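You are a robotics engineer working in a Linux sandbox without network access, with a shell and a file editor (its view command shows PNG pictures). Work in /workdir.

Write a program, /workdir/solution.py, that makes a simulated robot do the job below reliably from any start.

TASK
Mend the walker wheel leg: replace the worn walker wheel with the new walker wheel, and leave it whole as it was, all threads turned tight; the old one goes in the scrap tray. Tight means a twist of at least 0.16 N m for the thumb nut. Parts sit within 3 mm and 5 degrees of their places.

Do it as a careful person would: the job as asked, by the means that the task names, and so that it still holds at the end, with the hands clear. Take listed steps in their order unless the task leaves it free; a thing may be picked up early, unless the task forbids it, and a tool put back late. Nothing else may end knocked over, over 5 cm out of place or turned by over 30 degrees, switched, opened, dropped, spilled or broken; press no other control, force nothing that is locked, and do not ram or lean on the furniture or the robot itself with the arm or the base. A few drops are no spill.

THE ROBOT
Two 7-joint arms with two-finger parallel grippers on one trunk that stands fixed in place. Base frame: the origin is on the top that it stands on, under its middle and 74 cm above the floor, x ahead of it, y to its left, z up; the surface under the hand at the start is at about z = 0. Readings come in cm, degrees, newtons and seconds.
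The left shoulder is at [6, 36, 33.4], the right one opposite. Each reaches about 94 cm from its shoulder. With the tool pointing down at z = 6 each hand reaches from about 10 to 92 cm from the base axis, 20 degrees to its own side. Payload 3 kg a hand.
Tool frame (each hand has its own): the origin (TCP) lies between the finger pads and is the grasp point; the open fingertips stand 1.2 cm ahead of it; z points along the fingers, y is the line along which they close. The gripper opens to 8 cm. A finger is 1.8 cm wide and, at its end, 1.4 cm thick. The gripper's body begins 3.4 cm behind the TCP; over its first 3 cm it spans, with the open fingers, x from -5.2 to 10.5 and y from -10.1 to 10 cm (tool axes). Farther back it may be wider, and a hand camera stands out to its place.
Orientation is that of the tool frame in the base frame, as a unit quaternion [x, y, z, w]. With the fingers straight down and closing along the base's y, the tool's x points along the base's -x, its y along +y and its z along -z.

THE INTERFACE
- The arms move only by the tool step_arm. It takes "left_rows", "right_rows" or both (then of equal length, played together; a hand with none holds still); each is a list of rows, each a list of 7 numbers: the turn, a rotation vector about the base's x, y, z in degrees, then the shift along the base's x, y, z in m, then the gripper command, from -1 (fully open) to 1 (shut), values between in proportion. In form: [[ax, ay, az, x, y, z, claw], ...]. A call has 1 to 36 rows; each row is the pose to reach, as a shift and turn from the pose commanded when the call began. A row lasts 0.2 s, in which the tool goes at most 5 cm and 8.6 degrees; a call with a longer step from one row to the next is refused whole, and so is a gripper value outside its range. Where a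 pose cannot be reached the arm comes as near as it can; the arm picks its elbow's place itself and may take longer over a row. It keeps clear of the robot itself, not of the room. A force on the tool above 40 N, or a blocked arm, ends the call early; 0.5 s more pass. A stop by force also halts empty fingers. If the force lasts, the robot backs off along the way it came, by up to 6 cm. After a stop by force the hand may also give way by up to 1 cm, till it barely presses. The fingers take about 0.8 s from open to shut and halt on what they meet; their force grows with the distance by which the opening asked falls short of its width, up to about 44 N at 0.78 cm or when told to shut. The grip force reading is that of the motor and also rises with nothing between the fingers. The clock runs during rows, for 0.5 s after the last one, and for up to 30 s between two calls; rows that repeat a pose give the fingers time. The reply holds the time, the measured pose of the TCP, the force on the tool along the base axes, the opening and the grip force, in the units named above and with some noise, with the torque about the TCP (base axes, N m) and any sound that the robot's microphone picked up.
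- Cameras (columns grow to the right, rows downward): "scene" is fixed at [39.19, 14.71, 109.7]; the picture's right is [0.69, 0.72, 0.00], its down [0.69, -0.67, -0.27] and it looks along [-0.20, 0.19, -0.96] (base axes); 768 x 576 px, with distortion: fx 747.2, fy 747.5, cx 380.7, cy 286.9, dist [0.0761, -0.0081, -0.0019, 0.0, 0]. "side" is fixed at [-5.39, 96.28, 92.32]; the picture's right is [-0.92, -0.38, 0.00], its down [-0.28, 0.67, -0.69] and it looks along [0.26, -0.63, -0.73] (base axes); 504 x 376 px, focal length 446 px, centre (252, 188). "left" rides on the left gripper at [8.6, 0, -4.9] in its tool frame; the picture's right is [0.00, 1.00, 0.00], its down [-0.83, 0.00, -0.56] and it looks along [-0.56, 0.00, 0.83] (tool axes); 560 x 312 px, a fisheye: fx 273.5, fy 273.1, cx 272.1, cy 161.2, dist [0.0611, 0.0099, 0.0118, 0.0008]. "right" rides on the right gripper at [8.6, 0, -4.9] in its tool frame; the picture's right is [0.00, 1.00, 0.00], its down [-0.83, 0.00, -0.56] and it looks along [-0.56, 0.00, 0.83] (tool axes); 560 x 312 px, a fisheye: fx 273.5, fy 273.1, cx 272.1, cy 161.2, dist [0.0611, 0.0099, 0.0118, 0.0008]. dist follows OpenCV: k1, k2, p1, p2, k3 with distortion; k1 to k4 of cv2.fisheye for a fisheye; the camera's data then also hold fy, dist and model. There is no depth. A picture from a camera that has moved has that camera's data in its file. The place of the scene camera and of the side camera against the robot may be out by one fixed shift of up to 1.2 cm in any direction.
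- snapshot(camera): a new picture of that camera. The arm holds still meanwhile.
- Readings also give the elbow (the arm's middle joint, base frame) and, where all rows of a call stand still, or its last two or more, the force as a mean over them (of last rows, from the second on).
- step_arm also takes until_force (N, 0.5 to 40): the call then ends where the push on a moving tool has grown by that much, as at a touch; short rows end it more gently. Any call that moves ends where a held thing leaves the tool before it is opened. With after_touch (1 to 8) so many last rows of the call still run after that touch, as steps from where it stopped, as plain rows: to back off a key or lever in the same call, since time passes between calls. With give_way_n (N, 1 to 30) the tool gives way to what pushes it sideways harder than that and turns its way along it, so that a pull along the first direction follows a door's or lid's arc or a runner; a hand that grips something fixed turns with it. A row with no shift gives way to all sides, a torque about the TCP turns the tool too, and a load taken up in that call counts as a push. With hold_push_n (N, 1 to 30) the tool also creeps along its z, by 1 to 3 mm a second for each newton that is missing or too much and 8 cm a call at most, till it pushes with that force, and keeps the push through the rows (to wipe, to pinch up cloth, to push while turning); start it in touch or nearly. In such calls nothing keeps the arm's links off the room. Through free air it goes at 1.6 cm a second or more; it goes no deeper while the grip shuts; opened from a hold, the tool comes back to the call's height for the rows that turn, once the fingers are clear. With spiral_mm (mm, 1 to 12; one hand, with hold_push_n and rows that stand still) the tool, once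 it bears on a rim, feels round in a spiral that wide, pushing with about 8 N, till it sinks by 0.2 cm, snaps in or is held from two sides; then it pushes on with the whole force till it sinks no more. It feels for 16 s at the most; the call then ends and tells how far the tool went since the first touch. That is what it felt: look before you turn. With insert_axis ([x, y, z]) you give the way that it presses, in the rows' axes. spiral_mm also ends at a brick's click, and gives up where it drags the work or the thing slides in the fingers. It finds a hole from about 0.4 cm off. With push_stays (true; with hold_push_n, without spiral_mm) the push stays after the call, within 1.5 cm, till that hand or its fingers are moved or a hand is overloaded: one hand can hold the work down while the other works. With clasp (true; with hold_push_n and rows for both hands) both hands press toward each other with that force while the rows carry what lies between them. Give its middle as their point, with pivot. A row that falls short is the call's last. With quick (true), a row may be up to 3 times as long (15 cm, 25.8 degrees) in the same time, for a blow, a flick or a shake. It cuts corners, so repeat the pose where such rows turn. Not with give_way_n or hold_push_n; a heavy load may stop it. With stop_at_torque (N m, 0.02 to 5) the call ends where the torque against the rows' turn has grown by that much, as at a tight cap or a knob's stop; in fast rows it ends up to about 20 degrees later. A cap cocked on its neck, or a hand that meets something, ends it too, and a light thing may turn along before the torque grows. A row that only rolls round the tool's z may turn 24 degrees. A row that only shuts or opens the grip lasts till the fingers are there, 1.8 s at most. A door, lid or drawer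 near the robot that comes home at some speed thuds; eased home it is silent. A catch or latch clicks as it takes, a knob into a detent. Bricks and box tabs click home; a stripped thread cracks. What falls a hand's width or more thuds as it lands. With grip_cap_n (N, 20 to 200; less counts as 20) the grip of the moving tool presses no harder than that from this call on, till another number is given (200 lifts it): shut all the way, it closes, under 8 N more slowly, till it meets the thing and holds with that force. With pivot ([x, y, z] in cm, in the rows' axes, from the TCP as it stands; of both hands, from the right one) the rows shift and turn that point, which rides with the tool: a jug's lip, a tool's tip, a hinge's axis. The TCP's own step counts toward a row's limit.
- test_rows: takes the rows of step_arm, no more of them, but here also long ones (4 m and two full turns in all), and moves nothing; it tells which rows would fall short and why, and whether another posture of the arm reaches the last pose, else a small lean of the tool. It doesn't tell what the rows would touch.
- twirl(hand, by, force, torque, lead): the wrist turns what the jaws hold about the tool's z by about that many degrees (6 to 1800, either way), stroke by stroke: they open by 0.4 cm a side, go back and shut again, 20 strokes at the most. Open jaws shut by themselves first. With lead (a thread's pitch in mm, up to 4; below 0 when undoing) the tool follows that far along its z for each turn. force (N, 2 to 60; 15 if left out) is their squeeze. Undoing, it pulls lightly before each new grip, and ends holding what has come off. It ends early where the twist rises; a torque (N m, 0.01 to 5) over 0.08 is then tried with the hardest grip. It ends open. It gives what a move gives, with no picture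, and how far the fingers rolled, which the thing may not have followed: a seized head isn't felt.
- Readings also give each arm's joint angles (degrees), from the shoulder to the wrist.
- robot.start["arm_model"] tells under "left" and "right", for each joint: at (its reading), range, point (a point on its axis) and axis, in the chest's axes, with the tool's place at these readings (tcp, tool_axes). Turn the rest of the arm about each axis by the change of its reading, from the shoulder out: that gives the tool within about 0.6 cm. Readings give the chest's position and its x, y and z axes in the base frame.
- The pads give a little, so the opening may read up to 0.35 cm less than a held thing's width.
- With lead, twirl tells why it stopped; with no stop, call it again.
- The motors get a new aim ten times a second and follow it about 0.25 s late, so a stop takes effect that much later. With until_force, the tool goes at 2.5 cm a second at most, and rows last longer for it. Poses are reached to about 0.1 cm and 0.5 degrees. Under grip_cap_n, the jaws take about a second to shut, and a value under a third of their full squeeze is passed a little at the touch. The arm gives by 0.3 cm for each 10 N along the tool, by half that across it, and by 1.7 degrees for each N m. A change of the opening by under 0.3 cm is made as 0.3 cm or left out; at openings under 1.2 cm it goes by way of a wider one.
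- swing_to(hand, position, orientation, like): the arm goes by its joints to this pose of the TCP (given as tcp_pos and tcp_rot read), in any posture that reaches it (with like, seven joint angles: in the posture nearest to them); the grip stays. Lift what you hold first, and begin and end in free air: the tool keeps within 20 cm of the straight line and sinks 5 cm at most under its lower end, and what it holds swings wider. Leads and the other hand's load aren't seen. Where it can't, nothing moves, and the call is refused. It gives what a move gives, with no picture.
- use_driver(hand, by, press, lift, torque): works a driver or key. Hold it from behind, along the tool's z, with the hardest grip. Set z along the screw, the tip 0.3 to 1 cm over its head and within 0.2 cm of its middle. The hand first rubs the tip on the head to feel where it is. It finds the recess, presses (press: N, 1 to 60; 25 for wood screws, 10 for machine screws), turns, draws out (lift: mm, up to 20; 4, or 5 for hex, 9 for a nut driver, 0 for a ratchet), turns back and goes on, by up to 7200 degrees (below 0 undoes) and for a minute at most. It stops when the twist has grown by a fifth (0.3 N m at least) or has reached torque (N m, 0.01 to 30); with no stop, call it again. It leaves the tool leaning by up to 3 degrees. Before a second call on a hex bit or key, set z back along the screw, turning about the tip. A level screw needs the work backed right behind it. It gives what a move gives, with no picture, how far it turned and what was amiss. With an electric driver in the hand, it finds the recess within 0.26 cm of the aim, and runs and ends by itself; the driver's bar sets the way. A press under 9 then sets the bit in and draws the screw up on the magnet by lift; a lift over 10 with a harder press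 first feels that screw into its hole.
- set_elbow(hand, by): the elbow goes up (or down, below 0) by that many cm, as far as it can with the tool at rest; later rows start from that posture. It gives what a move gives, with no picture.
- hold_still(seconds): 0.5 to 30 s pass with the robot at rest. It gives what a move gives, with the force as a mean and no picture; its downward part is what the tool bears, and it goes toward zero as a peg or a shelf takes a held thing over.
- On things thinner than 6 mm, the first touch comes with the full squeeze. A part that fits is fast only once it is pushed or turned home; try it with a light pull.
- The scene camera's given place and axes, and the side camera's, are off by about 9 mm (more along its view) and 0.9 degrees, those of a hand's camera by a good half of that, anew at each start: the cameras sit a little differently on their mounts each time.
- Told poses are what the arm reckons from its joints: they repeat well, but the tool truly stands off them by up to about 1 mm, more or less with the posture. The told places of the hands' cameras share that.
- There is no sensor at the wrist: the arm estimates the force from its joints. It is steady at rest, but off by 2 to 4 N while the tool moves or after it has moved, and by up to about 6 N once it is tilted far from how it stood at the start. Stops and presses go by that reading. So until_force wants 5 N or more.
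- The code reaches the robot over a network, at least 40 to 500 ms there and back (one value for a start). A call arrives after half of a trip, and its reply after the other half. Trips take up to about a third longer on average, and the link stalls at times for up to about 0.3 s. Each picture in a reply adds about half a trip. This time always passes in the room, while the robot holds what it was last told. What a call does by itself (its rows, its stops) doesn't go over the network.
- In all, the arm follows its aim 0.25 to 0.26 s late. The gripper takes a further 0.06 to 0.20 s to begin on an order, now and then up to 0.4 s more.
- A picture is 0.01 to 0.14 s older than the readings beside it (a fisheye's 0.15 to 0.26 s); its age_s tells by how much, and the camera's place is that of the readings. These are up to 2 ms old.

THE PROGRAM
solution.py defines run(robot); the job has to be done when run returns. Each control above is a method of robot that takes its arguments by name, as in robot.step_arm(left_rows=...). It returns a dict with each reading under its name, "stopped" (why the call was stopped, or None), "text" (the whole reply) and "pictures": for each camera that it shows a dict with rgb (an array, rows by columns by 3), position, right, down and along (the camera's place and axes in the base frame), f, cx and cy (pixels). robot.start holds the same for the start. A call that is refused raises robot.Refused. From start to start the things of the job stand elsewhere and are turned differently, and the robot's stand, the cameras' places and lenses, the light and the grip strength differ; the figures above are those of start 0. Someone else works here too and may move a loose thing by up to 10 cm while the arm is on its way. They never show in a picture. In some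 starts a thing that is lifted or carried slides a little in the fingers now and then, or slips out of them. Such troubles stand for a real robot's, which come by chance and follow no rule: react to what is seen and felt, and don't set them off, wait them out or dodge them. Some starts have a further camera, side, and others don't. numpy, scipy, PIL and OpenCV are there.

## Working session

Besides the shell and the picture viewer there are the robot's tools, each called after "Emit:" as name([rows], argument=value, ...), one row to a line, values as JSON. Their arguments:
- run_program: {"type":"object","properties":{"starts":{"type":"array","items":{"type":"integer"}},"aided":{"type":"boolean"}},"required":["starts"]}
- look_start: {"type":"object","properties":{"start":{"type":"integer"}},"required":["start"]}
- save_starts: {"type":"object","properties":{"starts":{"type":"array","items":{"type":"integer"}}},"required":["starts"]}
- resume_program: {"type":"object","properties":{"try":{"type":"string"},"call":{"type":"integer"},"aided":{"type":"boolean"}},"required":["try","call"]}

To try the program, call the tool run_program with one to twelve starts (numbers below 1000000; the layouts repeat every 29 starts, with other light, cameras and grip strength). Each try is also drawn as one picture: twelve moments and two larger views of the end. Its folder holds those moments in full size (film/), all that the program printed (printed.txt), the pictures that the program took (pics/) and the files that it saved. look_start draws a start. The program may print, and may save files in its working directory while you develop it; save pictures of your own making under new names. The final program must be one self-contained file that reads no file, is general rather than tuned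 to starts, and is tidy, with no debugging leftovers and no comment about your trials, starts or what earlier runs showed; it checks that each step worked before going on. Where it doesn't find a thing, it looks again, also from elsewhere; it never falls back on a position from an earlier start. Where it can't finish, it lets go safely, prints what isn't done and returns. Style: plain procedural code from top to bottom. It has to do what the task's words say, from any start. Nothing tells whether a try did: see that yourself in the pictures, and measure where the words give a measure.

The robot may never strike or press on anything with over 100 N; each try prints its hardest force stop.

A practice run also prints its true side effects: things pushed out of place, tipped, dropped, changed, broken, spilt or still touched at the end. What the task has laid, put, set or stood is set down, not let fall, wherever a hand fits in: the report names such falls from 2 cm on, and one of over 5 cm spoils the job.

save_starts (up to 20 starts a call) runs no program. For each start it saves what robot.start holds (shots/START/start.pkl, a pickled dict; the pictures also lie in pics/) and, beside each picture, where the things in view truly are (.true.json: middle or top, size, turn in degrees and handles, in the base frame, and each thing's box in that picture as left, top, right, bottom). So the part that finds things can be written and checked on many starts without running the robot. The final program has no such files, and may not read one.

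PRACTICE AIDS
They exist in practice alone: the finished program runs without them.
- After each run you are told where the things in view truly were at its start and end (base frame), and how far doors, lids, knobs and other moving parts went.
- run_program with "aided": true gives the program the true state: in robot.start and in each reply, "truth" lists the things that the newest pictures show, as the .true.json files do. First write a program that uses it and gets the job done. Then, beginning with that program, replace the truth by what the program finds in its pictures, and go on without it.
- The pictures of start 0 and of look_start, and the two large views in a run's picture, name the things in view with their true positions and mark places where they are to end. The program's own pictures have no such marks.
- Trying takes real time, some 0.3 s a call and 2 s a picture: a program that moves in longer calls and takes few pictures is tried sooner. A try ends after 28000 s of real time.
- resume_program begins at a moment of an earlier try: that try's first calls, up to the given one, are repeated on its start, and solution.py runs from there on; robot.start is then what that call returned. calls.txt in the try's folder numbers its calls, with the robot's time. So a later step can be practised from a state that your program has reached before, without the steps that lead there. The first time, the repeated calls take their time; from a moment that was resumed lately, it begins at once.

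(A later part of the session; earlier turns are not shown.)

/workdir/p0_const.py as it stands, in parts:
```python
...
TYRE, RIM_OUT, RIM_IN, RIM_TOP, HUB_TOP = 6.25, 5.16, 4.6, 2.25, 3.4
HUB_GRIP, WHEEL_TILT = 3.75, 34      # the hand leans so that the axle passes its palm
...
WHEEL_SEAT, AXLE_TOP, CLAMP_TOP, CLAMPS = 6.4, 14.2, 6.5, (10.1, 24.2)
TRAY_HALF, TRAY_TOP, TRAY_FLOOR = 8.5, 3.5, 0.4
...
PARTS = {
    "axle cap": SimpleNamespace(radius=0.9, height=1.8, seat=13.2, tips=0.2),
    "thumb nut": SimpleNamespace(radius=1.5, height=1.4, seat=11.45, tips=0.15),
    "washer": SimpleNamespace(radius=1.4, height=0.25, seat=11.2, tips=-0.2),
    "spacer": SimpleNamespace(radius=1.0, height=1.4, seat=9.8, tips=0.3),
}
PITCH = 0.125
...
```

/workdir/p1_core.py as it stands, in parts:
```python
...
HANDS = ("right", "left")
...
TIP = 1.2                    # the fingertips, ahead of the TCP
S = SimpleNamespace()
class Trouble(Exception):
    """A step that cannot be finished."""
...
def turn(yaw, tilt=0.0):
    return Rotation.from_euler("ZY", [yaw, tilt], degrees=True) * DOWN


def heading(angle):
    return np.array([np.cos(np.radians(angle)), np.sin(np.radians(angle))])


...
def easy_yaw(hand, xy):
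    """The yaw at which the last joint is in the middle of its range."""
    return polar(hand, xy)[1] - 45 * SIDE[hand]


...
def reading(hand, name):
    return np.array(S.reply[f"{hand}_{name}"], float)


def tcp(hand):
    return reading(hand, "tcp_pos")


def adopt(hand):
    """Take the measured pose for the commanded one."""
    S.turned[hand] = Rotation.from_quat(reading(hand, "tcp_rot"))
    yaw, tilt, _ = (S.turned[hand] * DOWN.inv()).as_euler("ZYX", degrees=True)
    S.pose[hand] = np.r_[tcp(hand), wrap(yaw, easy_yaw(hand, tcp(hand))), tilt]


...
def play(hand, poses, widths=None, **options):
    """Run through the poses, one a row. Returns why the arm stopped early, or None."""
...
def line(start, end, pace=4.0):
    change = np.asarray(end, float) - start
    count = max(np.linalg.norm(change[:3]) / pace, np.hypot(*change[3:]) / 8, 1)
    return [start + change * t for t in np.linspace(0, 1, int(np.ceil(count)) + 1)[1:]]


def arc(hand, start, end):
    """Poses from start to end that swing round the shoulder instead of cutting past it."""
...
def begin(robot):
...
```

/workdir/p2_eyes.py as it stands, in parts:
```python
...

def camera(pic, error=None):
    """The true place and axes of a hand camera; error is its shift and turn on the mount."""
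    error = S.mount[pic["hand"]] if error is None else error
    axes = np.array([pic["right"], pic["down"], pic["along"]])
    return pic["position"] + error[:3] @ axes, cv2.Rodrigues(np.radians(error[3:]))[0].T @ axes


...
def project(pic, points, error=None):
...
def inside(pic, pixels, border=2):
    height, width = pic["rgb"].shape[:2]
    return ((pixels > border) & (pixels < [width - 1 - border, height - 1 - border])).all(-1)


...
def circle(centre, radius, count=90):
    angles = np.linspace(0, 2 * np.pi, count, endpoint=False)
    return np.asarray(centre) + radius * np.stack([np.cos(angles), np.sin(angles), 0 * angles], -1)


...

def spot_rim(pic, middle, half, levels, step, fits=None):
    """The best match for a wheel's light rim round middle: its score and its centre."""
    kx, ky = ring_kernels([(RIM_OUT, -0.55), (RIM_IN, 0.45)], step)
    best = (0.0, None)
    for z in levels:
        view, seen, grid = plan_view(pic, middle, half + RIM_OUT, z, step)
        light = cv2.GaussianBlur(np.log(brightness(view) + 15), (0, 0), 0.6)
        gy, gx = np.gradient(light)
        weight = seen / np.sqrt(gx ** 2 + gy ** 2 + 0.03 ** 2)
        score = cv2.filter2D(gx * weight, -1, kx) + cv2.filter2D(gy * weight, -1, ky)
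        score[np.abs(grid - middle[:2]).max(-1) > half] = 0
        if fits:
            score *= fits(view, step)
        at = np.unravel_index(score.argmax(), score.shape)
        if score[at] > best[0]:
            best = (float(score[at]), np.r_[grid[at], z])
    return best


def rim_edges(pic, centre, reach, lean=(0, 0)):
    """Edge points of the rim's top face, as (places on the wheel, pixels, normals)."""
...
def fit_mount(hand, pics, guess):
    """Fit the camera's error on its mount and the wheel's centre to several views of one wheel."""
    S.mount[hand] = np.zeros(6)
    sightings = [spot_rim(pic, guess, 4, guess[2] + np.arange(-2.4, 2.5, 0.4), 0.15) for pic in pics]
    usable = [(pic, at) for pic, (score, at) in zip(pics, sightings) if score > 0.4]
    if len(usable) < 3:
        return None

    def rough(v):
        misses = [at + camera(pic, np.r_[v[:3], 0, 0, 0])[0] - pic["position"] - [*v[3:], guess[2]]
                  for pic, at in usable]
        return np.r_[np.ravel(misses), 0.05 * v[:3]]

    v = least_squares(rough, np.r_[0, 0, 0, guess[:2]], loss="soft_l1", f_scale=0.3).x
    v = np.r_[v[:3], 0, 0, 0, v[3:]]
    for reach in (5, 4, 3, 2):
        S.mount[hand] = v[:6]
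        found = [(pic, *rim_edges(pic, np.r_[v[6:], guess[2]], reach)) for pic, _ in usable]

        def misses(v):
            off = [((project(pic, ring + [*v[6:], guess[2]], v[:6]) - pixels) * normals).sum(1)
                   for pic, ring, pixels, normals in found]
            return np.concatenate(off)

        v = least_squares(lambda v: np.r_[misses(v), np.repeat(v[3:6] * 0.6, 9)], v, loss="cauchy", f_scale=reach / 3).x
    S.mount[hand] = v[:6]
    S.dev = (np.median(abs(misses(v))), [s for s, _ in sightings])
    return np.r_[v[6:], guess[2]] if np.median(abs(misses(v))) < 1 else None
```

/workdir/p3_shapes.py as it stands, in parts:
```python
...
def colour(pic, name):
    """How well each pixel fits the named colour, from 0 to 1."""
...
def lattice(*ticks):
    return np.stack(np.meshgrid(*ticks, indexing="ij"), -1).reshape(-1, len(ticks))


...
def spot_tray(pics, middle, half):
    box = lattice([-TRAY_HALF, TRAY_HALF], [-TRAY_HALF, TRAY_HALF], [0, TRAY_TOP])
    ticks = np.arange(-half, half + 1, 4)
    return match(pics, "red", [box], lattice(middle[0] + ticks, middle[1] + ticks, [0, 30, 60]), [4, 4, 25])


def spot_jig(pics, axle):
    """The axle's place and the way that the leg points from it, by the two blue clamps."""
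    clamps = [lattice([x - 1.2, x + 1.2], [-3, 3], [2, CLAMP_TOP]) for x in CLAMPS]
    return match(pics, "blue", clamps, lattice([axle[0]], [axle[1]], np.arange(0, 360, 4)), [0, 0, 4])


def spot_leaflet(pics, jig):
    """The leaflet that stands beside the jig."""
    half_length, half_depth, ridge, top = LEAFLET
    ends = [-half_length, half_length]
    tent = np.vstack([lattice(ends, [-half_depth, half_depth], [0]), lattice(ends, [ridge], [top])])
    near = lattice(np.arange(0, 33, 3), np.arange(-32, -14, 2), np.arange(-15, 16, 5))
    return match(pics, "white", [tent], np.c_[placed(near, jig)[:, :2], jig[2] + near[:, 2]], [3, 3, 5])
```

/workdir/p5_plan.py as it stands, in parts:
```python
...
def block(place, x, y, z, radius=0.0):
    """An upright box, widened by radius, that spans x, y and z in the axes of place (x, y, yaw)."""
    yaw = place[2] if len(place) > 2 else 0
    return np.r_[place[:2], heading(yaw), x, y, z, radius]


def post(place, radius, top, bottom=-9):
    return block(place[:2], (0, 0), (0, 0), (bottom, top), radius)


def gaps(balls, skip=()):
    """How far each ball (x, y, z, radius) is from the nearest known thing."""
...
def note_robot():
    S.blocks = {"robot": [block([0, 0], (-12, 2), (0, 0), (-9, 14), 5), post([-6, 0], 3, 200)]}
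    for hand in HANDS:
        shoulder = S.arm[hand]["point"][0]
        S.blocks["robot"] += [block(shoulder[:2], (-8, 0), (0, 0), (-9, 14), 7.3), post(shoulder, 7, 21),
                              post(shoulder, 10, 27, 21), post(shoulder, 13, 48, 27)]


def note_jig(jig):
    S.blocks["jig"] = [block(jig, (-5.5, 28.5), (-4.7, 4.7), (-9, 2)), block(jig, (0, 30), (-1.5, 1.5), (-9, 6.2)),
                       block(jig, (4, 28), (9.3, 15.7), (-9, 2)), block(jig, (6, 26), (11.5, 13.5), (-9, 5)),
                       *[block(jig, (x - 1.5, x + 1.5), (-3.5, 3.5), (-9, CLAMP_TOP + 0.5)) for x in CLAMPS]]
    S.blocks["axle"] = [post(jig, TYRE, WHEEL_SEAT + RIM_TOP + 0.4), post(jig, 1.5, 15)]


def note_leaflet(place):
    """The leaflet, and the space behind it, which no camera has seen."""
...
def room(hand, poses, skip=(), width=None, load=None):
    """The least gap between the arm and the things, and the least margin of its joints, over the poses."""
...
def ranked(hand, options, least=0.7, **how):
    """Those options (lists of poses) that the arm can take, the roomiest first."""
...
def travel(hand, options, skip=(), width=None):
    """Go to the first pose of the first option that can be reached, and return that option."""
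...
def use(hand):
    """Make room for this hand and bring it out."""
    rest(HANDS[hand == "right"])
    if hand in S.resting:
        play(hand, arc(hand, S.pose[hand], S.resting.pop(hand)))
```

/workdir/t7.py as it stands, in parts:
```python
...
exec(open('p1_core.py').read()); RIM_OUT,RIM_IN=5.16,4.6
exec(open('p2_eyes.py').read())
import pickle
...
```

```bash
cd /workdir; python3 - <<'E'
s=open('p2_eyes.py').read()
s=s.replace("def spot_rim(pic, middle, half, levels, step, fits=None):","def spot_rim(pic, middle, half, levels, step, avoid=None):")
s=s.replace("""        if fits:
            score *= fits(view, step)
""","""        if avoid is not None:
            score[np.linalg.norm(grid - avoid[:2], axis=-1) < TYRE] = 0
""")
s=s.replace("    S.dev = (np.median(abs(misses(v))), [s for s, _ in sightings])\n","    log('mount', hand, v, np.median(abs(misses(v))), np.array([s for s, _ in sightings]))\n")
s=s.replace('''def camera(pic, error=None):''','''def look(hand):
    pic = S.robot.snapshot(camera=hand)["pictures"][hand]
    return dict(pic, hand=hand, position=np.array(pic["position"], float))


def camera(pic, error=None):''')
s+='''

def fit_wheel(pic, guess, free):
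    """A wheel's centre and lean by its rim; free marks which of these five may differ from the guess."""
    v = np.r_[guess, 0, 0]
    for reach in (5, 3, 2):
        ring, pixels, normals = rim_edges(pic, v[:3], reach, v[3:])
        if len(ring) < 60:
            return None

        def misses(v):
            points = v[:3] + ring @ cv2.Rodrigues(np.radians([*v[3:], 0]))[0].T
            return ((project(pic, points) - pixels) * normals).sum(1)

        v = v + free * least_squares(lambda d: misses(v + free * d), np.zeros(5), loss="cauchy", f_scale=reach / 3).x
    return v if np.mean(abs(misses(v)) < 1) > 0.55 else None
'''
open('p2_eyes.py','w').write(s)
E
cat > p6_job.py <<'E'

# ---------------------------------------------------------------- small moves

def moved(hand, **changes):
    pose = S.pose[hand].copy()
    for name, value in changes.items():
        pose[{"xy": slice(0, 2), "z": 2, "yaw": 3, "tilt": 4}[name]] = value
    return pose


def glide(hand, goal, pace=2.0, **options):
    return play(hand, line(S.pose[hand], goal, pace) + [goal], **options)


def lower(hand, z, force=5, pace=0.15):
    """Go down to z; tells whether something was touched on the way."""
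    return bool(play(hand, line(S.pose[hand], moved(hand, z=z), pace), until_force=force))


def settle(hand, goal, within=0.03):
    """Go to a pose nearby and work off what the readings say is missing."""
    for _ in range(4):
        S.pose[hand][:3] += 0.8 * (tcp(hand) - S.pose[hand][:3])
        glide(hand, goal, 1.0)
        if np.linalg.norm((tcp(hand) - goal[:3]) * [1, 1, 0.5]) < within:
            break
    log("settle", (tcp(hand) - goal[:3]) * 10, _)


def set_jaws(hand, width):
    play(hand, [S.pose[hand]] * 2, [width] * 2)
    return float(reading(hand, "gripper_width"))


def grip(hand, name, radius):
    """Shut the jaws on a round thing; they open again unless it is between them."""
    opening = S.width[hand]
    width = set_jaws(hand, 0)
    log("grip", name, width, tcp(hand))
    if -0.4 < width - 2 * radius < 0.25:
        S.held = name
        return True
    set_jaws(hand, opening)
    return False


def let_go(hand, width):
    S.held = None
    set_jaws(hand, width)


def views(hand, target, distance, aside=0.0):
    """Poses from which the hand camera sees the target at that distance, and that far off its middle."""
    tilts = [WHEEL_TILT] if S.held == "wheel" else [WHEEL_TILT, 17, 0]
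    options = [[np.r_[target - turn(yaw, tilt).apply(CAMERA + distance * SIGHT + [0, side, 0]), yaw, tilt]]
               for yaw in yaws(hand, target, 30) for tilt in tilts for side in {-aside, aside}]
    return ranked(hand, options, 2.5)


# ---------------------------------------------------------------- finding the things

def survey(hand):
    """Find the jig, the leaflet, the tray and the new wheel from high above."""
    pics, best = [], (0, None)
    for number, pose in enumerate(SURVEY):
        glide_high(hand, np.array(pose, float))
        pics.append(look(hand))
        best = max(best, spot_rim(pics[-1], np.array([35, 5]), 45, WHEEL_SEAT + RIM_TOP + np.array([-1.5, 0, 1.5]), 0.25),
                   key=lambda found: found[0])
        if number and best[0] > 0.45:
            break
    else:
        raise Trouble("the worn wheel was not found")
    axle = np.r_[best[1][:2], WHEEL_SEAT + RIM_TOP]
    for yaw in (0, 25, -25):
        pose = np.r_[axle[:2] + [2, -6], 35, yaw, 8]
        glide_high(hand, pose)
        pics.append(look(hand))
        jig_fit, jig = spot_jig(pics, axle)
        leaflet_fit, leaflet = spot_leaflet(pics, jig)
        log("survey", best, jig_fit, jig, leaflet_fit, leaflet)
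        if jig_fit > 0.1 and leaflet_fit > 0.4:
            break
    else:
        raise Trouble("the jig and the leaflet were not found")
    note_jig(jig)
    note_leaflet(leaflet)
    S.jig, S.survey = jig, pics
    fit, S.tray = spot_tray(pics, axle, 36)
    note_tray()
    score, S.new = max((spot_rim(pic, axle, 45, RIM_TOP + np.array([-1.5, 0, 1.5]), 0.25, axle) for pic in pics),
                       key=lambda found: found[0])
    S.new[2] = RIM_TOP
    S.blocks["new wheel"] = [post(S.new, TYRE, RIM_TOP + 0.4), post(S.new, 1.5, HUB_TOP)]
    log("tray", fit, S.tray, "new", score, S.new)
    return axle


def note_tray():
    S.blocks["tray"] = [block(S.tray, (-TRAY_HALF, TRAY_HALF), (-TRAY_HALF, TRAY_HALF), (-9, TRAY_TOP))]


def glide_high(hand, goal):
    if play(hand, arc(hand, S.pose[hand], goal) + [goal]) not in (None, "out of reach"):
        raise Trouble(f"the {hand} arm was stopped on its way")


def calibrate(hand, centre):
    """Look at a wheel from five sides to learn how the camera sits; returns the wheel's centre."""
    pics = []
    span = [yaw for yaw in yaws(hand, centre) if abs(yaw - easy_yaw(hand, centre)) < 111 and
            ranked(hand, [[[*centre[:2], centre[2] + 11, yaw, tilt]] for tilt in (0, 17, 34)], 2.5)]
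    if len(span) < 3:
        return None
    span = [span[round(i)] for i in np.linspace(0, len(span) - 1, 5)]
    if abs(span[-1] - S.pose[hand][3]) < abs(span[0] - S.pose[hand][3]):
        span.reverse()
    for yaw, (back, height) in zip(span, ((0, 11), (5, 9.5), (0, 8.5), (-3, 12), (0, 11))):
        poses = [[*centre[:2] - b * heading(yaw), centre[2] + h, yaw, tilt]
                 for b, h in ((back, height), (0, 11)) for tilt in (0, 17, 34)]
        travel(hand, [option for pose in poses for option in ranked(hand, [[pose]], 2.5)], width=8)
        pics.append(look(hand))
    return fit_mount(hand, pics, centre)


# ---------------------------------------------------------------- the small parts

def table_grips(hand, xy, part):
    """The ways to stand upright over a place on the table, as (high, low) poses."""
    options = [[[*xy[:2], 12, yaw, 0], [*xy[:2], TIP, yaw, 0]] for yaw in yaws(hand, xy, 20)]
    return ranked(hand, options, width=2 * part.radius + 2)


def free_spot(hand, part):
    """A bare place on the table near the axle, with room for the hand."""
    ticks = np.arange(-30, 31, 2)
    spots = lattice(S.jig[0] + ticks, S.jig[1] + ticks, [0])
    ring = np.vstack([circle([0, 0, 0], radius, 12) for radius in (1, 2.5, 4)])
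    bare = np.zeros((len(spots), len(ring)))
    for pic in S.survey:
        pixels = project(pic, spots[:, None] + ring)
        seen = inside(pic, pixels)
        u, v = np.moveaxis(pixels.astype(int) * seen[..., None], -1, 0)
        bare = np.maximum(bare, seen * cv2.blur(colour(pic, "wood"), (3, 3))[v, u])
    space = gaps(np.c_[spots, np.zeros(len(spots))])
    cost = np.linalg.norm(spots[:, :2] - S.jig[:2], axis=1) - 3 * np.minimum(space, 7)
    fit = (bare.min(1) > 0.5) & (space > 3.5)
    found = []
    for i in sorted(np.flatnonzero(fit), key=lambda i: cost[i])[:60]:
        grips = table_grips(hand, spots[i], part)
        if grips:
            gap, margin = room(hand, grips[0], width=2 * part.radius + 2)
            found.append((cost[i] - 4 * min(gap, 3) - min(margin, 15), i))
    if not found:
        raise Trouble("there is no free place on the table")
    return spots[min(found)[1]]


def over_axle(hand, z, offset=(0, 0)):
    return np.r_[S.axle[:2] - offset, z, S.axle_yaw, 0]


def roll(hand, yaw, **options):
    count = int(np.ceil(abs(yaw - S.pose[hand][3]) / 23)) or 1
    poses = [moved(hand, yaw=y) for y in np.linspace(S.pose[hand][3], yaw, count + 1)[1:]]
    return play(hand, poses, **options)


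def stroke(hand, way, z):
    """Turn the nut by three quarters of a turn: way is 1 to undo it, -1 to do it up. z is the grip's height."""
    part = PARTS["thumb nut"]
    middle = easy_yaw(hand, S.axle)
    let_go(hand, 2 * part.radius + 1)
    roll(hand, middle - way * 135)
    settle(hand, moved(hand, xy=S.axle[:2], z=z), 0.08)
    if not grip(hand, "thumb nut", part.radius):
        raise Trouble("the thumb nut is not between the fingers")
    glide(hand, moved(hand, z=z + way * 0.12))
    stopped = roll(hand, middle + way * 135)
    log("stroke", stopped, tcp(hand) - [*S.axle[:2], 0], reading(hand, "contact_force"), reading(hand, "wrist_torque"))


def unscrew(hand):
    """Turn the nut until it lifts; returns the number of strokes."""
    part = PARTS["thumb nut"]
    for count in range(1, 16):
        z = part.seat + part.tips + TIP + (count - 1) * 0.75 * PITCH
        stroke(hand, 1, z)
        if count > 5:
            held_back = lower(hand, S.pose[hand][2] + 0.5, 6, 0.1)
            log("pull", count, held_back, tcp(hand))
            if not held_back:
                return count
    raise Trouble("the thumb nut does not come off")


def take_off(hand, name):
    part = PARTS[name]
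    travel(hand, [[over_axle(hand, 17)]], width=2 * part.radius + 1.6)
    look(hand)
    settle(hand, over_axle(hand, 16.5), 0.06)
    lower(hand, part.seat + part.tips + TIP, 8, 0.5)
    if not grip(hand, name, part.radius):
        raise Trouble(f"the {name} is not between the fingers")
    if name == "thumb nut":
        S.strokes = unscrew(hand)
    log("lift", glide(hand, moved(hand, z=AXLE_TOP + TIP + 1), 0.5), S.reply["text"][-120:])
    spot = free_spot(hand, part)
    _, low = travel(hand, table_grips(hand, spot, part), ["axle"] * 0)
    glide(hand, moved(hand, z=TIP + 1), 3)
    touched = lower(hand, TIP - 0.3)
    log("parked", name, spot, touched, tcp(hand), low)
    let_go(hand, 2 * part.radius + 2)
    S.parked[name] = tcp(hand) * [1, 1, 0]
    S.blocks[name] = [post(spot, part.radius, part.height)]
    glide(hand, moved(hand, z=12), 3)
    look(hand)


def put_on(hand, name):
    part = PARTS[name]
    del S.blocks[name]
    at = S.parked[name]
    high, low = travel(hand, table_grips(hand, at, part), width=2 * part.radius + 2)
    look(hand)
    glide(hand, moved(hand, xy=at[:2] + 4 * heading(high[3]), z=7))
    look(hand)
    settle(hand, np.r_[at[:2], TIP + 1, high[3], 0])
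    touched = lower(hand, TIP - 0.3)
    floor = tcp(hand)[2]
    tips = max(part.tips, 0.02)
    S.pose[hand][:3] = tcp(hand)
    glide(hand, moved(hand, z=floor + tips + 0.1))
    if not grip(hand, name, part.radius):
        raise Trouble(f"the {name} is not between the fingers")
    look(hand)
    below = tcp(hand)[2]
    glide(hand, moved(hand, z=12), 2)
    look(hand)
    travel(hand, [[over_axle(hand, AXLE_TOP + below + 1)]])
    look(hand)
    settle(hand, over_axle(hand, AXLE_TOP + below + 0.2))
    start = S.pose[hand].copy()
    poses = [start + [*0.08 * np.sin(np.pi * t) * heading(900 * t), -0.45 * t, 0, 0] for t in np.linspace(0, 1, 21)[1:]]
    play(hand, poses)
    log("helix", tcp(hand) - start[:3], reading(hand, "contact_force"))
    look(hand)
    if name == "axle cap":
        touched = lower(hand, part.seat + below - 1, 30, 0.1)
    else:
        touched = lower(hand, part.seat + below - 0.3, 6, 0.3)
    log("down", name, touched, tcp(hand)[2] - below, S.reply["text"][-150:])
    if name == "thumb nut":
        z = tcp(hand)[2]
        for count in range(S.strokes - 2):
            stroke(hand, -1, z - count * 0.75 * PITCH)
        roll_back = easy_yaw(hand, S.axle)
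        let_go(hand, 4)
        roll(hand, roll_back)
        look(hand)
        for _ in range(3):
            S.reply = S.robot.twirl(hand=hand, by=720, force=20, torque=0.25, lead=10 * PITCH)
            log("twirl", S.reply["text"])
            if S.reply["stopped"] or "twist" in S.reply["text"]:
                break
        adopt(hand)
        S.width[hand] = 4.5
    let_go(hand, 2 * part.radius + 1.6)
    glide(hand, moved(hand, z=17))
    look(hand)


# ---------------------------------------------------------------- the wheels

def wheel_poses(hand, xy, high, low, skip, load=None):
    options = [[[*xy[:2], z, yaw, WHEEL_TILT] for z in (high, (high + low) / 2, low)] for yaw in yaws(hand, xy)]
    return ranked(hand, options, skip=skip, width=5, load=load)


def scrap_worn_wheel(hand):
    clear = AXLE_TOP + HUB_GRIP + 1
    high, _, low = travel(hand, wheel_poses(hand, S.axle, clear, WHEEL_SEAT + HUB_GRIP, ["axle"]), ["axle"], 5)
    log("worn", fit_wheel(look(hand), S.axle, np.ones(5)))
    settle(hand, moved(hand, z=16), 0.06)
    log("touch", lower(hand, low[2], 8, 0.5))
    if not grip(hand, "wheel", 1.5):
        raise Trouble("the worn wheel is not between the fingers")
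    glide(hand, high, 1)
    log("held", fit_wheel(look(hand), tcp(hand) - [0, 0, HUB_GRIP - RIM_TOP], np.ones(5)), tcp(hand))
    S.blocks["axle"] = [post(S.axle, 0.8, AXLE_TOP)]
    high, _, low = travel(hand, wheel_poses(hand, S.tray, 13, TRAY_FLOOR + HUB_GRIP, ["tray"], "wheel"))
    look(hand)
    glide(hand, moved(hand, z=low[2] + TRAY_TOP))
    log("tray", lower(hand, low[2] - 0.5, 6, 0.25), tcp(hand), low)
    let_go(hand, 5)
    glide(hand, high)
    look(hand)


def mount_new_wheel():
    del S.blocks["new wheel"]
    options = {hand: wheel_poses(hand, S.new, 12, HUB_GRIP, []) for hand in HANDS}
    quality = {hand: room(hand, options[hand][0], width=5) if options[hand] else (0, 0) for hand in HANDS}
    hand = max(HANDS, key=lambda h: min(quality[h][0], 2.5) + min(quality[h][1], 15) / 10 + 0.3 * (h == "right"))
    log("new by", hand, quality)
    use(hand)
    if hand == "left":
        S.new = calibrate(hand, S.new)
    high, _, low = travel(hand, wheel_poses(hand, S.new, 12, HUB_GRIP, []), width=5)
    pic = look(hand)
    score, at = spot_rim(pic, S.new, 12, [RIM_TOP], 0.15)
    v = fit_wheel(pic, at, np.array([1, 1, 0, 0, 0]))
    log("new", score, at, v, fit_wheel(pic, at, np.ones(5)))
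    settle(hand, moved(hand, xy=v[:2], z=6), 0.06)
    log("touch", lower(hand, low[2], 8, 0.3))
    if not grip(hand, "wheel", 1.5):
        raise Trouble("the new wheel is not between the fingers")
    glide(hand, moved(hand, z=12), 1.5)
    clear = AXLE_TOP + HUB_GRIP + 1
    travel(hand, wheel_poses(hand, S.axle, clear, WHEEL_SEAT + HUB_GRIP, ["axle"]))
    v = fit_wheel(look(hand), tcp(hand) - [0, 0, HUB_GRIP - RIM_TOP], np.ones(5))
    offset = v[:3] - tcp(hand)
    log("held", offset, v[3:])
    below = RIM_TOP - offset[2]
    settle(hand, moved(hand, xy=S.axle[:2] - offset[:2], z=AXLE_TOP + below + 0.3), 0.05)
    start = tcp(hand)
    if lower(hand, AXLE_TOP + below - 1.5):
        log("caught", tcp(hand) - start)
        play(hand, [S.pose[hand]] * 3, hold_push_n=6, spiral_mm=4, insert_axis=[0, 0, -1])
        adopt(hand)
        log("spiral", tcp(hand) - start, S.reply["text"][-200:])
    log("seat", lower(hand, WHEEL_SEAT + below - 0.5, 10, 0.4), tcp(hand)[2] - below)
    let_go(hand, 5)
    glide(hand, moved(hand, z=clear))
    log("on", fit_wheel(look(hand), S.axle, np.ones(5)))
    S.blocks["axle"] = [post(S.axle, TYRE, WHEEL_SEAT + RIM_TOP + 0.4), post(S.axle, 1.5, 15)]


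def run(robot):
    begin(robot)
    note_robot()
    S.parked = {}
    hand = "right"
    use(hand)
    S.axle = calibrate(hand, survey(hand))
    S.axle_yaw = easy_yaw(hand, S.axle)
    for name in PARTS:
        take_off(hand, name)
    scrap_worn_wheel(hand)
    mount_new_wheel()
    use(hand)
    for name in reversed(PARTS):
        put_on(hand, name)
    glide(hand, moved(hand, z=25))
E
cat >> p0_const.py <<'E'
CAMERA, SIGHT = np.array([8.6, 0, -4.9]), np.array([-0.56, 0, 0.83])
SURVEY = ([42, -6, 40, 0, 12], [26, -4, 38, 0, 34], [28, 20, 38, 30, 17], [36, -20, 38, 0, 17])
E
cat > pdev.py <<'E'


def log(*a):
    np.set_printoptions(precision=2, suppress=True, linewidth=200)
    print("%4.0f" % S.reply["clock"], *[round(float(x), 2) if isinstance(x, (float, np.floating)) else x for x in a])
E
cat > build.sh <<'E'
#!/bin/bash
cd /workdir; cat p1_core.py p0_const.py pdev.py p2_eyes.py p3_shapes.py $(ls p4_*.py 2>/dev/null) p5_plan.py p6_job.py > solution.py; python3 -m py_compile solution.py && (python3 -m pyflakes solution.py 2>/dev/null; wc -l solution.py)
E
chmod +x build.sh; ./build.sh
```

```text
926 solution.py
```

Emit:
run_program(starts=[30,33,35,42])

```text
start 30: the program crashed; ended at 228 s after 138 calls; force stops 0; side effects: none; picture: runs/014_start30/film.png
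truly, at the start (base frame, cm): new walker wheel middle [23.4, -24.7, 1.7], turned 158.0 degrees; spacer bush middle [36.0, 4.0, 10.5], turned -90.0 degrees; axle washer middle [36.0, 4.0, 11.3], turned -90.0 degrees; thumb nut middle [36.0, 4.0, 12.2], turned -90.0 degrees; axle cap middle [36.0, 4.0, 14.1], turned -90.0 degrees; worn walker wheel middle [36.0, 4.0, 8.1], turned -90.0 degrees; scrap top [21.2, -3.2, 0.4], turned -83.0 degrees; wheel leaflet middle [58.1, 14.7, 13.3], turned -84.0 degrees; tablet stand middle [78.1, 41.7, 54.5], turned 85.0 degrees; tablet computer middle [79.8, 41.6, 57.1], turned 85.0 degrees; peg board middle [23.5, 20.0, 0.9], turned -90.0 degrees; knurled knob middle [41.0, -41.0, 1.0], turned -90.0 degrees
truly, at the end (base frame, cm): new walker wheel middle [23.4, -24.7, 1.7], turned 158.0 degrees; spacer bush middle [9.2, 12.3, 0.7], turned 76.0 degrees; axle washer middle [39.2, -17.8, 0.1], turned -105.0 degrees; thumb nut middle [47.3, -13.7, 0.7], turned -30.0 degrees; axle cap middle [39.4, -9.8, 0.9], turned -55.0 degrees; worn walker wheel middle [36.0, 4.0, 8.1], turned -90.0 degrees; scrap top [21.2, -3.2, 0.4], turned -83.0 degrees; peg board middle [23.5, 20.0, 0.9], turned -90.0 degrees; scrap tray middle [21.2, -3.2, 1.8], turned -83.0 degrees
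-0.52] 0
 127 grip thumb nut 3.04 [35.95  4.08 13.32]
 131 stroke None [ 0.09  0.   13.43] [ 2.9  0.7 -4. ] [ 0.   -0.11  0.14]
 132 pull 7 True [36.06  4.07 13.42]
 138 settle [ 0.01 -0.38 -0.36] 0
 139 grip thumb nut 2.92 [35.98  4.05 13.42]
 143 stroke None [ 0.05 -0.04 13.53] [ 2.8 -0.7 -0.8] [-0.03 -0.17  0.02]
 144 pull 8 True [36.03  4.05 13.54]
 150 settle [ 0.01  0.12 -0.3 ] 0
 151 grip thumb nut 3.04 [35.97  4.08 13.52]
 155 stroke None [ 0.03 -0.04 13.67] [0.2 0.5 0.3] [-0.07 -0.09  0.02]
 157 pull 9 False [35.97  4.01 14.1 ]
 159 lift None  of: [290.0, -70.0]
chest position: [0.01, -0.01, 33.39]
chest axes: [[1.0, 0.0, 0.0], [0.0, 1.0, 0.0], [0.0, 0.0, 1.0]]
TEST right hand would fall short: row 24, 25, 26, 27, 28, 29, 30 (row 24: joint 7 at its end (1 is at the shoulder); short by 0.2 cm and 116.0 degrees; another posture of the arm reaches the last pose)
 173 parked thumb nut [ 47.25 -13.75   0.  ] True [ 47.27 -13.73   1.28] [ 47.25 -13.75   1.2   23.36   0.  ]
TEST every row is in reach
 182 settle [0.41 0.12 0.5 ] 2
 186 grip washer 2.65 [36.02  4.11 12.23]
 189 lift None of: [160.0, -200.0]
chest position: [0.01, -0.01, 33.39]
chest axes: [[1.0, 0.0, 0.0], [0.0, 1.0, 0.0], [0.0, 0.0, 1.0]]
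TEST every row is in reach
 199 parked washer [ 39.25 -17.75   0.  ] True [ 39.31 -17.71   1.26] [ 39.25 -17.75   1.2   83.78   0.  ]
TEST every row is in reach
 206 settle [-0.29 -0.38 -0.5 ] 0
 210 grip spacer 1.91 [35.93  4.02 11.3 ]
 213 lift None of: [160.0, -200.0]
chest position: [0.01, -0.01, 33.39]
chest axes: [[1.0, 0.0, 0.0], [0.0, 1.0, 0.0], [0.0, 0.0, 1.0]]
TEST every row is in reach
 226 parked spacer [ 9.25 12.25  0.  ] True [ 9.23 12.23  1.51] [  9.25  12.25   1.2  261.16   0.  ]
Traceback (most recent call last):
  File "solution.py", line 921, in run
    scrap_worn_wheel(hand)
    ~~~~~~~~~~~~~~~~^^^^^^
  File "solution.py", line 854, in scrap_worn_wheel
    high, _, low = travel(hand, wheel_poses(hand, S.axle, clear, WHEEL_SEAT + HUB_GRIP, ["axle"]), ["axle"], 5)
                   ~~~~~~^^^^^^^^^^^^^^^^^^^^^^^^^^^^^^^^^^^^^^^^^^^^^^^^^^^^^^^^^^^^^^^^^^^^^^^^^^^^^^^^^^^^^^
  File "solution.py", line 551, in travel
    raise Trouble(f"the {hand} arm finds no clear way")
<run_path>.Trouble: the right arm finds no clear way

start 33: the program crashed; ended at 192 s after 112 calls; force stops 0; side effects: none; picture: runs/014_start33/film.png
truly, at the start (base frame, cm): new walker wheel middle [16.3, -5.3, 1.7], turned -31.0 degrees; spacer bush middle [36.0, 14.0, 10.5], turned -90.0 degrees; axle washer middle [36.0, 14.0, 11.3], turned -90.0 degrees; thumb nut middle [36.0, 14.0, 12.2], turned -90.0 degrees; axle cap middle [36.0, 14.0, 14.1], turned -90.0 degrees; worn walker wheel middle [36.0, 14.0, 8.1], turned -90.0 degrees; scrap top [37.8, -2.9, 0.4], turned 102.0 degrees; wheel leaflet middle [59.6, 24.7, 13.3], turned -90.0 degrees; scrap tray middle [37.8, -2.9, 1.8], turned 102.0 degrees
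truly, at the end (base frame, cm): new walker wheel middle [16.3, -5.3, 1.7], turned -31.0 degrees; spacer bush middle [36.0, 14.0, 10.5], turned -90.0 degrees; axle washer middle [36.0, 14.0, 11.3], turned -90.0 degrees; thumb nut middle [12.0, 14.3, 0.7], turned -174.0 degrees; axle cap middle [20.0, 10.3, 0.9], turned -166.0 degrees; worn walker wheel middle [36.0, 14.0, 8.1], turned -90.0 degrees; scrap top [37.8, -2.9, 0.4], turned 102.0 degrees; peg board middle [23.5, 30.0, 0.9], turned -90.0 degrees; scrap tray middle [37.8, -2.9, 1.8], turned 102.0 degrees
mb nut 3.01 [36.04 13.92 12.75]
  72 settle [-0.05  0.09  0.4 ] 0
  73 grip thumb nut 3.01 [36.07 13.97 12.83]
  78 stroke None [-0.01  0.07 12.98] [ 0.3 -1.4  0.7] [ 0.2   0.1  -0.04]
  83 settle [-0.15 -0.31 -0.74] 0
  85 grip thumb nut 3.04 [36.07 13.99 12.83]
  89 stroke None [-0.05  0.02 12.93] [-1.3  1.2 -1.3] [ 0.07 -0.03  0.01]
  95 settle [-0.15 -0.11  0.03] 0
  96 grip thumb nut 2.92 [36.07 13.96 13.  ]
 100 stroke None [-0.05  0.01 13.09] [-3.4 -1.2  0.6] [ 0.22 -0.12  0.12]
 106 settle [-0.15 -0.21 -0.81] 0
 108 grip thumb nut 3.04 [36.08 13.96 13.02]
 112 stroke None [-0.05  0.01 13.1 ] [-0.2 -2.3  1. ] [ 0.08 -0.07  0.07]
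 118 settle [-0.55 -0.21  0.35] 0
 119 grip thumb nut 2.92 [36.13 13.92 13.2 ]
 124 stroke None [-0.1  -0.04 13.31] [-2.7 -5.3  1.8] [ 0.2  -0.12  0.05]
 130 settle [ 0.45 -0.01 -0.29] 0
 131 grip thumb nut 3.04 [36.13 13.96 13.25]
 136 stroke None [-0.07 -0.01 13.33] [-4.3 -0.6 -1.8] [ 0.08 -0.11  0.02]
 137 pull 6 True [35.99 13.92 13.33]
 143 settle [ 0.25 -0.01  0.68] 0
 144 grip thumb nut 2.92 [36.11 13.95 13.43]
 148 stroke None [-0.08 -0.01 13.53] [-3.  -0.6  0.4] [-0.04  0.03  0.02]
 150 pull 7 True [35.98 13.92 13.53]
 156 settle [ 0.45  0.19 -0.36] 0
 157 grip thumb nut 3.04 [36.11 13.96 13.43]
 161 stroke None [-0.07 -0.02 13.52] [-3.6 -3.5  0.5] [0.19 0.05 0.09]
 162 pull 8 True [35.99 13.91 13.52]
 168 settle [ 0.15 -0.01  0.1 ] 0
 169 grip thumb nut 2.92 [36.1  13.94 13.47]
 174 stroke None [ 0.02 -0.   13.63] [-3.7 -0.2  0.8] [ 0.13 -0.17  0.18]
 175 pull 9 False [36.09 13.91 14.08]
 177 lift None s z of: [300.0, -60.0]
chest position: [0.0, 0.01, 33.4]
chest axes: [[1.0, 0.0, 0.0], [0.0, 1.0, 0.0], [0.0, 0.0, 1.0]]
TEST every row is in reach
 188 parked thumb nut [12.   14.25  0.  ] True [12.04 14.29  1.23] [ 12.    14.25   1.2  258.19   0.  ]
Traceback (most recent call last):
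  File "solution.py", line 920, in run
    take_off(hand, name)
    ~~~~~~~~^^^^^^^^^^^^
  File "solution.py", line 771, in take_off
    travel(hand, [[over_axle(hand, 17)]], width=2 * part.radius + 1.6)
    ~~~~~~^^^^^^^^^^^^^^^^^^^^^^^^^^^^^^^^^^^^^^^^^^^^^^^^^^^^^^^^^^^^
  File "solution.py", line 551, in travel
    raise Trouble(f"the {hand} arm finds no clear way")
<run_path>.Trouble: the right arm finds no clear way

start 35: the program crashed; ended at 224 s after 144 calls; force stops 4, the hardest at 40 N; side effects: ww nut is still touched; picture: runs/014_start35/film.png
truly, at the start (base frame, cm): new walker wheel middle [8.2, -18.1, 1.7], turned -55.0 degrees; spacer bush middle [36.0, -6.0, 10.5], turned -90.0 degrees; axle washer middle [36.0, -6.0, 11.3], turned -90.0 degrees; thumb nut middle [36.0, -6.0, 12.2], turned -90.0 degrees; axle cap middle [36.0, -6.0, 14.1], turned -90.0 degrees; worn walker wheel middle [36.0, -6.0, 8.1], turned -90.0 degrees; scrap top [52.4, -27.3, 0.4], turned -94.0 degrees; wheel leaflet middle [55.4, 4.5, 13.3], turned -89.0 degrees; scrap tray middle [52.4, -27.3, 1.8], turned -94.0 degrees
truly, at the end (base frame, cm): new walker wheel middle [8.2, -18.1, 1.7], turned -55.0 degrees; spacer bush middle [36.0, -6.0, 10.5], turned -90.0 degrees; axle washer middle [36.0, -6.0, 11.3], turned -90.0 degrees; thumb nut middle [36.0, -6.0, 13.0], turned 82.0 degrees; axle cap middle [36.3, -19.8, 0.9], turned -57.0 degrees; worn walker wheel middle [36.0, -6.0, 8.1], turned -90.0 degrees; scrap top [52.4, -27.3, 0.4], turned -94.0 degrees; wheel leaflet middle [55.4, 4.5, 13.3], turned -89.0 degrees; peg board middle [23.5, 10.0, 0.9], turned -90.0 degrees; scrap tray middle [52.4, -27.3, 1.8], turned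 -94.0 degrees
t 3.03 [35.93 -5.92 13.54]
 159 stroke None [ 0.11  0.08 13.69] [ 4.5 -0.1  0.5] [ 0.07  0.03 -0.09]
 160 pull 9 True [36.04 -5.93 14.02]
 165 settle [-0.45  0.38 -0.14] 0
 167 grip thumb nut 2.92 [35.93 -5.93 13.65]
 171 stroke None [ 0.09  0.08 13.81] [ 2.2  0.3 -1.2] [ 0.13 -0.24 -0.04]
 173 pull 10 True [36.03 -5.94 14.11]
 178 settle [-0.35 -0.02  0.63] 0
 179 grip thumb nut 3.03 [35.95 -5.95 13.83]
 181 stroke stopped in row 2 (right hand): the force on the tool passed its limit at 40 N (the readings are from after the stop); the commanded pose is now the measured one [ 0.03  0.02 13.82] [-0.8  1.7  2.1] [-0.06 -0.12 -0.09]
 183 pull 11 True [35.97 -5.98 13.82]
 185 settle [ 0.25  0.28 -0.21] 0
 187 grip thumb nut 3.03 [35.98 -5.97 13.81]
 190 stroke stopped in row 10 (right hand): the force on the tool passed its limit at 40 N (the readings are from after the stop); the commanded pose is now the measured one [ 0.13 -0.04 13.92] [-1.  -0.8  1.1] [ 0.12 -0.13 -0.09]
 192 pull 12 True [36.07 -6.04 13.92]
 196 settle [-0.15  0.28  0.15] 0
 198 grip thumb nut 3.03 [35.95 -5.96 13.94]
 202 stroke stopped in row 12 (right hand): the force on the tool passed its limit at 40 N (the readings are from after the stop); the commanded pose is now the measured one [-0.01 -0.   14.06] [-0.3 -1.7  1.6] [ 0.12 -0.06 -0.06]
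 203 pull 13 True [35.93 -6.   14.06]
 208 settle [-0.05 -0.42 -0.39] 0
 209 grip thumb nut 3.03 [35.97 -5.94 14.01]
 212 stroke stopped in row 8 (right hand): the force on the tool passed its limit at 40 N (the readings are from after the stop); the commanded pose is now the measured one [ 0.06 -0.   14.08] [0.2 0.1 0.6] [ 0.08 -0.06 -0.26]
 213 pull 14 True [36.   -6.   14.09]
 217 settle [-0.15 -0.02 -0.12] 0
 219 grip thumb nut 3.03 [35.97 -5.96 14.12]
 223 stroke None [ 0.08  0.02 14.28] [-0.4  1.4 -0.2] [-0.05 -0.13 -0.13]
 224 pull 15 True [36.02 -5.98 14.28]
Traceback (most recent call last):
  File "solution.py", line 920, in run
    take_off(hand, name)
    ~~~~~~~~^^^^^^^^^^^^
  File "solution.py", line 778, in take_off
    S.strokes = unscrew(hand)
                ~~~~~~~^^^^^^
  File "solution.py", line 766, in unscrew
    raise Trouble("the thumb nut does not come off")
<run_path>.Trouble: the thumb nut does not come off

start 42: the program ran to its end; ended at 506 s after 328 calls; force stops 0; side effects: none; picture: runs/014_start42/film.png
truly, at the start (base frame, cm): new walker wheel middle [22.7, -5.5, 1.7], turned -28.0 degrees; spacer bush middle [36.0, 4.0, 10.5], turned -90.0 degrees; axle washer middle [36.0, 4.0, 11.3], turned -90.0 degrees; thumb nut middle [36.0, 4.0, 12.2], turned -90.0 degrees; axle cap middle [36.0, 4.0, 14.1], turned -90.0 degrees; worn walker wheel middle [36.0, 4.0, 8.1], turned -90.0 degrees; scrap top [51.5, -20.1, 0.4], turned -127.0 degrees; wheel leaflet middle [58.6, 21.2, 13.3], turned -87.0 degrees; scrap tray middle [51.5, -20.1, 1.8], turned -127.0 degrees; knurled knob middle [41.0, -41.0, 1.0], turned -90.0 degrees
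truly, at the end (base frame, cm): new walker wheel middle [36.0, 4.0, 8.1], turned -36.0 degrees; spacer bush middle [36.0, 4.0, 10.5], turned -90.0 degrees; axle washer middle [36.3, 7.0, 8.1], turned -124.0 degrees; thumb nut middle [36.0, 4.0, 12.2], turned 44.0 degrees; axle cap middle [36.0, 4.0, 14.1], turned -91.0 degrees; worn walker wheel middle [52.0, -21.0, 2.1], turned -85.0 degrees; scrap top [51.5, -20.1, 0.4], turned -127.0 degrees; peg board middle [23.5, 20.0, 0.9], turned -90.0 degrees; wheel leaflet middle [58.6, 21.2, 13.3], turned -87.0 degrees; scrap tray middle [51.5, -20.1, 1.8], turned -127.0 degrees
(right hand): the force on the tool changed by as much as was asked; the commanded pose now lies on the row's line, as far along as the tool got
 366 settle [-0.64  0.01 -0.1 ] 2
 368 grip thumb nut 2.98 [35.95  3.91 13.75]
 372 stroke None [ 0.04  0.04 13.67] [3.3 2.6 1.1] [-0.33 -0.01  0.12]
 377 settle [0.46 0.61 0.14] 0
 378 grip thumb nut 2.99 [36.    4.01 13.68]
 382 stroke None [-0.    0.07 13.58] [-3.5  5.2  0.9] [-0.24 -0.03  0.13]
 388 settle [ 0.26  0.11 -0.22] 0
 389 grip thumb nut 2.98 [35.98  3.96 13.55]
 393 stroke None [ 0.04  0.06 13.45] [-0.6  5.7  0.1] [-0.2  -0.04  0.03]
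 399 settle [-0.24 -0.09  0.01] 0
 400 grip thumb nut 2.99 [35.95  3.93 13.48]
 404 stroke None [ 0.06  0.04 13.39] [-1.2  3.8  2.5] [-0.29 -0.24  0.07]
 409 settle [ 0.56 -0.19 -0.25] 0
 411 grip thumb nut 2.99 [35.97  3.95 13.37]
 415 stroke None [ 0.08  0.05 13.28] [-1.9  0.1  0. ] [-0.16 -0.21 -0.04]
 420 settle [-0.64 -0.19 -0.21] 0
 421 grip thumb nut 2.99 [35.94  3.9  13.27]
 425 stroke None [ 0.07  0.03 13.16] [1.1 1.4 0.1] [-0.04  0.04  0.1 ]
 430 settle [-0.24 -0.69 -0.08] 0
 432 grip thumb nut 2.99 [35.95  3.93 13.2 ]
 436 stroke None [ 0.06  0.03 13.07] [1.2 3.5 1.4] [-0.26 -0.04  0.  ]
 468 twirl clock: 467.5
left_tcp_pos: [22.07, 70.45, 42.01]
left_tcp_rot: [-0.535, 0.845, 0.0, 0.001]
left_contact_force: [0.7, 0.7, -1.8]
left_mean force: [0.64, 0.74, -1.88]
left_wrist_torque: [0.0, 0.17, -0.19]
left_gripper_width: 8.0
left_grip_force: 0.1
left_joint angles: [-28.9, -37.9, -28.6, 136.6, -17.5, 78.2, 16.3]
left_elbow: [-7.89, 32.8, 62.8]
right_tcp_pos: [36.04, 4.03, 12.96]
right_tcp_rot: [-0.368, 0.93, -0.001, -0.002]
right_contact_force: [-0.6, -1.1, 0.3]
right_mean force: [-0.74, -1.18, 0.19]
right_wrist_torque: [-0.18, -0.11, 0.02]
right_gripper_width: 4.53
right_grip_force: 0.0
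right_joint angles: [26.9, 13.5, 25.2, 137.2, -11.0, 31.2, 17.8]
right_elbow: [17.4, -26.3, 62.39]
chest position: [-0.01, 0.0, 33.41]
chest axes: [[1.0, 0.0, 0.0], [0.0, 1.0, 0.0], [0.0, 0.0, 1.0]]
fingers rolled: 268.0
strokes: 4
stopped: the twist at the wrist rose to the torque asked for
TEST every row is in reach
 480 settle [ 0.2  0.2 -0.3] 3
 484 grip axle cap 1.71 [ 36.18 -10.8    1.53]
TEST every row is in reach
 492 settle [ 0.26  0.61 -1.  ] 3
 497 helix [-0.03  0.03 -0.49] [-0.4 -1.7  0.9]
 501 down axle cap False 13.16 's z of: [160.0, -200.0]
chest position: [-0.02, 0.0, 33.41]
chest axes: [[1.0, 0.0, 0.0003], [0.0, 1.0, 0.0001], [-0.0003, -0.0001, 1.0]]
heard: snap
```

```bash
cd /workdir; grep -v -E "^(left_|right_|chest|TEST every)" runs/014_start42/printed.txt | grep -v -E "settle|stroke|grip thumb" | cut -c1-200 | head -70; grep -E "mount|survey|tray" runs/014_start3[035]/printed.txt | cut -c1-220
```

```text
  10 survey (0.8437434434890747, array([36.25,  3.25,  8.65])) 0.55 [36.25  3.25 90.96] 0.76 [58.93 20.75 95.01]
  10 tray 0.9 [ 51.93 -21.03  52.5 ] new 0.85 [23.   -6.25  2.25]
  24 mount right [ 0.74 -0.32  0.32 -0.02 -0.06  0.2  35.99  3.92] 0.16 [0.82 0.82 0.83 0.94 0.87]
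  35 grip axle cap 1.71 [36.    3.92 14.59]
  36 lift None , -200.0]
heard: pop
  45 parked axle cap [ 36.25 -10.75   0.  ] True [ 36.19 -10.78   1.44] [ 36.25 -10.75   1.2   94.84   0.  ]
 116 pull 6 True [36.    3.99 13.37]
 129 pull 7 True [35.97  3.96 13.45]
 140 pull 8 True [35.96  3.97 13.55]
 152 pull 9 False [35.98  3.88 14.15]
 154 lift None z of: [290.0, -70.0]
 163 parked thumb nut [46.25 -4.75  0.  ] True [46.27 -4.77  1.32] [ 46.25  -4.75   1.2  172.82   0.  ]
 174 grip washer 2.64 [35.97  3.92 12.21]
 177 lift None  of: [160.0, -200.0]
 188 parked washer [12.25  9.25  0.  ] True [12.27  9.24  1.26] [ 12.25   9.25   1.2  237.12   0.  ]
 201 grip spacer 1.88 [36.01  3.91 11.27]
 204 lift None  of: [160.0, -200.0]
 213 parked spacer [16.25  3.25  0.  ] True [16.3   3.25  1.49] [ 16.25   3.25   1.2  170.35   0.  ]
 218 worn [36.04  3.92  8.62 -0.01  0.13]
 223 touch False
 224 grip wheel 2.89 [36.02  3.93 10.16]
 226 held [36.04  3.84 17.39  0.03  0.41] [36.    3.92 18.95]
 235 tray True [ 52.01 -21.04   4.15] [ 51.93 -21.03   4.15 173.05  34.  ]
 238 new by right {'right': (np.float64(4.130903155888171), np.float64(26.379138810700738)), 'left': (np.float64(4.183343679965159), np.float64(39.21031079944592))}
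 242 new 0.91 [22.7  -5.65  2.25] [22.72 -5.64  2.25  0.    0.  ] [22.73 -5.63  2.24 -0.26  0.15]
 246 touch False
 248 grip wheel 2.96 [22.72 -5.63  3.77]
 252 held [-0.   -0.01 -1.57] [0.19 0.07]
 261 seat True 6.32
 263 on [35.95  3.88  8.64 -0.24  0.41]
 278 grip spacer 1.88 [16.27  3.23  1.62]
 292 helix [-0.06 -0.02 -0.41] [-1.8  1.   0.1]
 296 down spacer True 9.8 ow 15 (right hand): the force on the tool changed by as much as was asked; the commanded pose now lies on the row's line, as far along as the tool got
 313 grip washer 2.48 [12.29  9.22  1.33]
 326 helix [ 0.11  0.01 -0.23] [-0.3  0.5  4.3]
 328 down washer True 14.16 row 2 (right hand): the force on the tool changed by as much as was asked; the commanded pose now lies on the row's line, as far along as the tool got
 358 helix [ 0.05  0.09 -0.51] [-2.4 -0.3  0.4]
 360 down thumb nut True 12.28 row 7 (right hand): the force on the tool changed by as much as was asked; the commanded pose now lies on the row's line, as far along as the tool got
 468 twirl clock: 467.5
fingers rolled: 268.0
stopped: the twist at the wrist rose to the torque asked for
 484 grip axle cap 1.71 [ 36.18 -10.8    1.53]
 497 helix [-0.03  0.03 -0.49] [-0.4 -1.7  0.9]
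 501 down axle cap False 13.16 's z of: [160.0, -200.0]
heard: snap
runs/014_start30/printed.txt:  10 survey (0.9036564230918884, array([35.25,  4.25,  8.65])) 0.41 [35.25  4.25 89.88] 0.64 [57.61 15.18 96.68]
runs/014_start30/printed.txt:  10 tray 0.97 [20.45 -2.99  6.5 ] new 0.79 [ 22.5  -23.75   2.25]
runs/014_start30/printed.txt:  26 mount right [-0.32  0.78  0.19  0.09  0.21  0.02 35.97  4.07] 0.17 [0.87 0.81 0.85 0.76 0.84]
runs/014_start33/printed.txt:  10 survey (0.9080468416213989, array([36.  , 14.25,  8.65])) 0.43 [36.   14.25 90.64] 0.73 [59.62 25.62 91.39]
runs/014_start33/printed.txt:  10 tray 0.94 [37.96 -2.35 12.25] new 0.87 [16.25 -4.75  2.25]
runs/014_start33/printed.txt:  28 mount right [-0.14  0.   -0.56 -0.1  -0.96  0.45 36.06 13.93] 0.2 [0.85 0.83 0.82 0.97 0.9 ]
runs/014_start35/printed.txt:  12 survey (0.8883507251739502, array([36.25, -5.75,  8.65])) 0.43 [36.25 -5.75 90.2 ] 0.73 [55.76  4.73 92.1 ]
runs/014_start35/printed.txt:  12 tray 0.76 [ 53.01 -27.11  -2.75] new 0.81 [  8.75 -17.75   2.25]
runs/014_start35/printed.txt:  28 mount right [ 0.02 -0.27 -0.03  0.14 -0.29  0.41 35.94 -6.  ] 0.15 [0.81 0.79 0.81 0.96 0.89]
```

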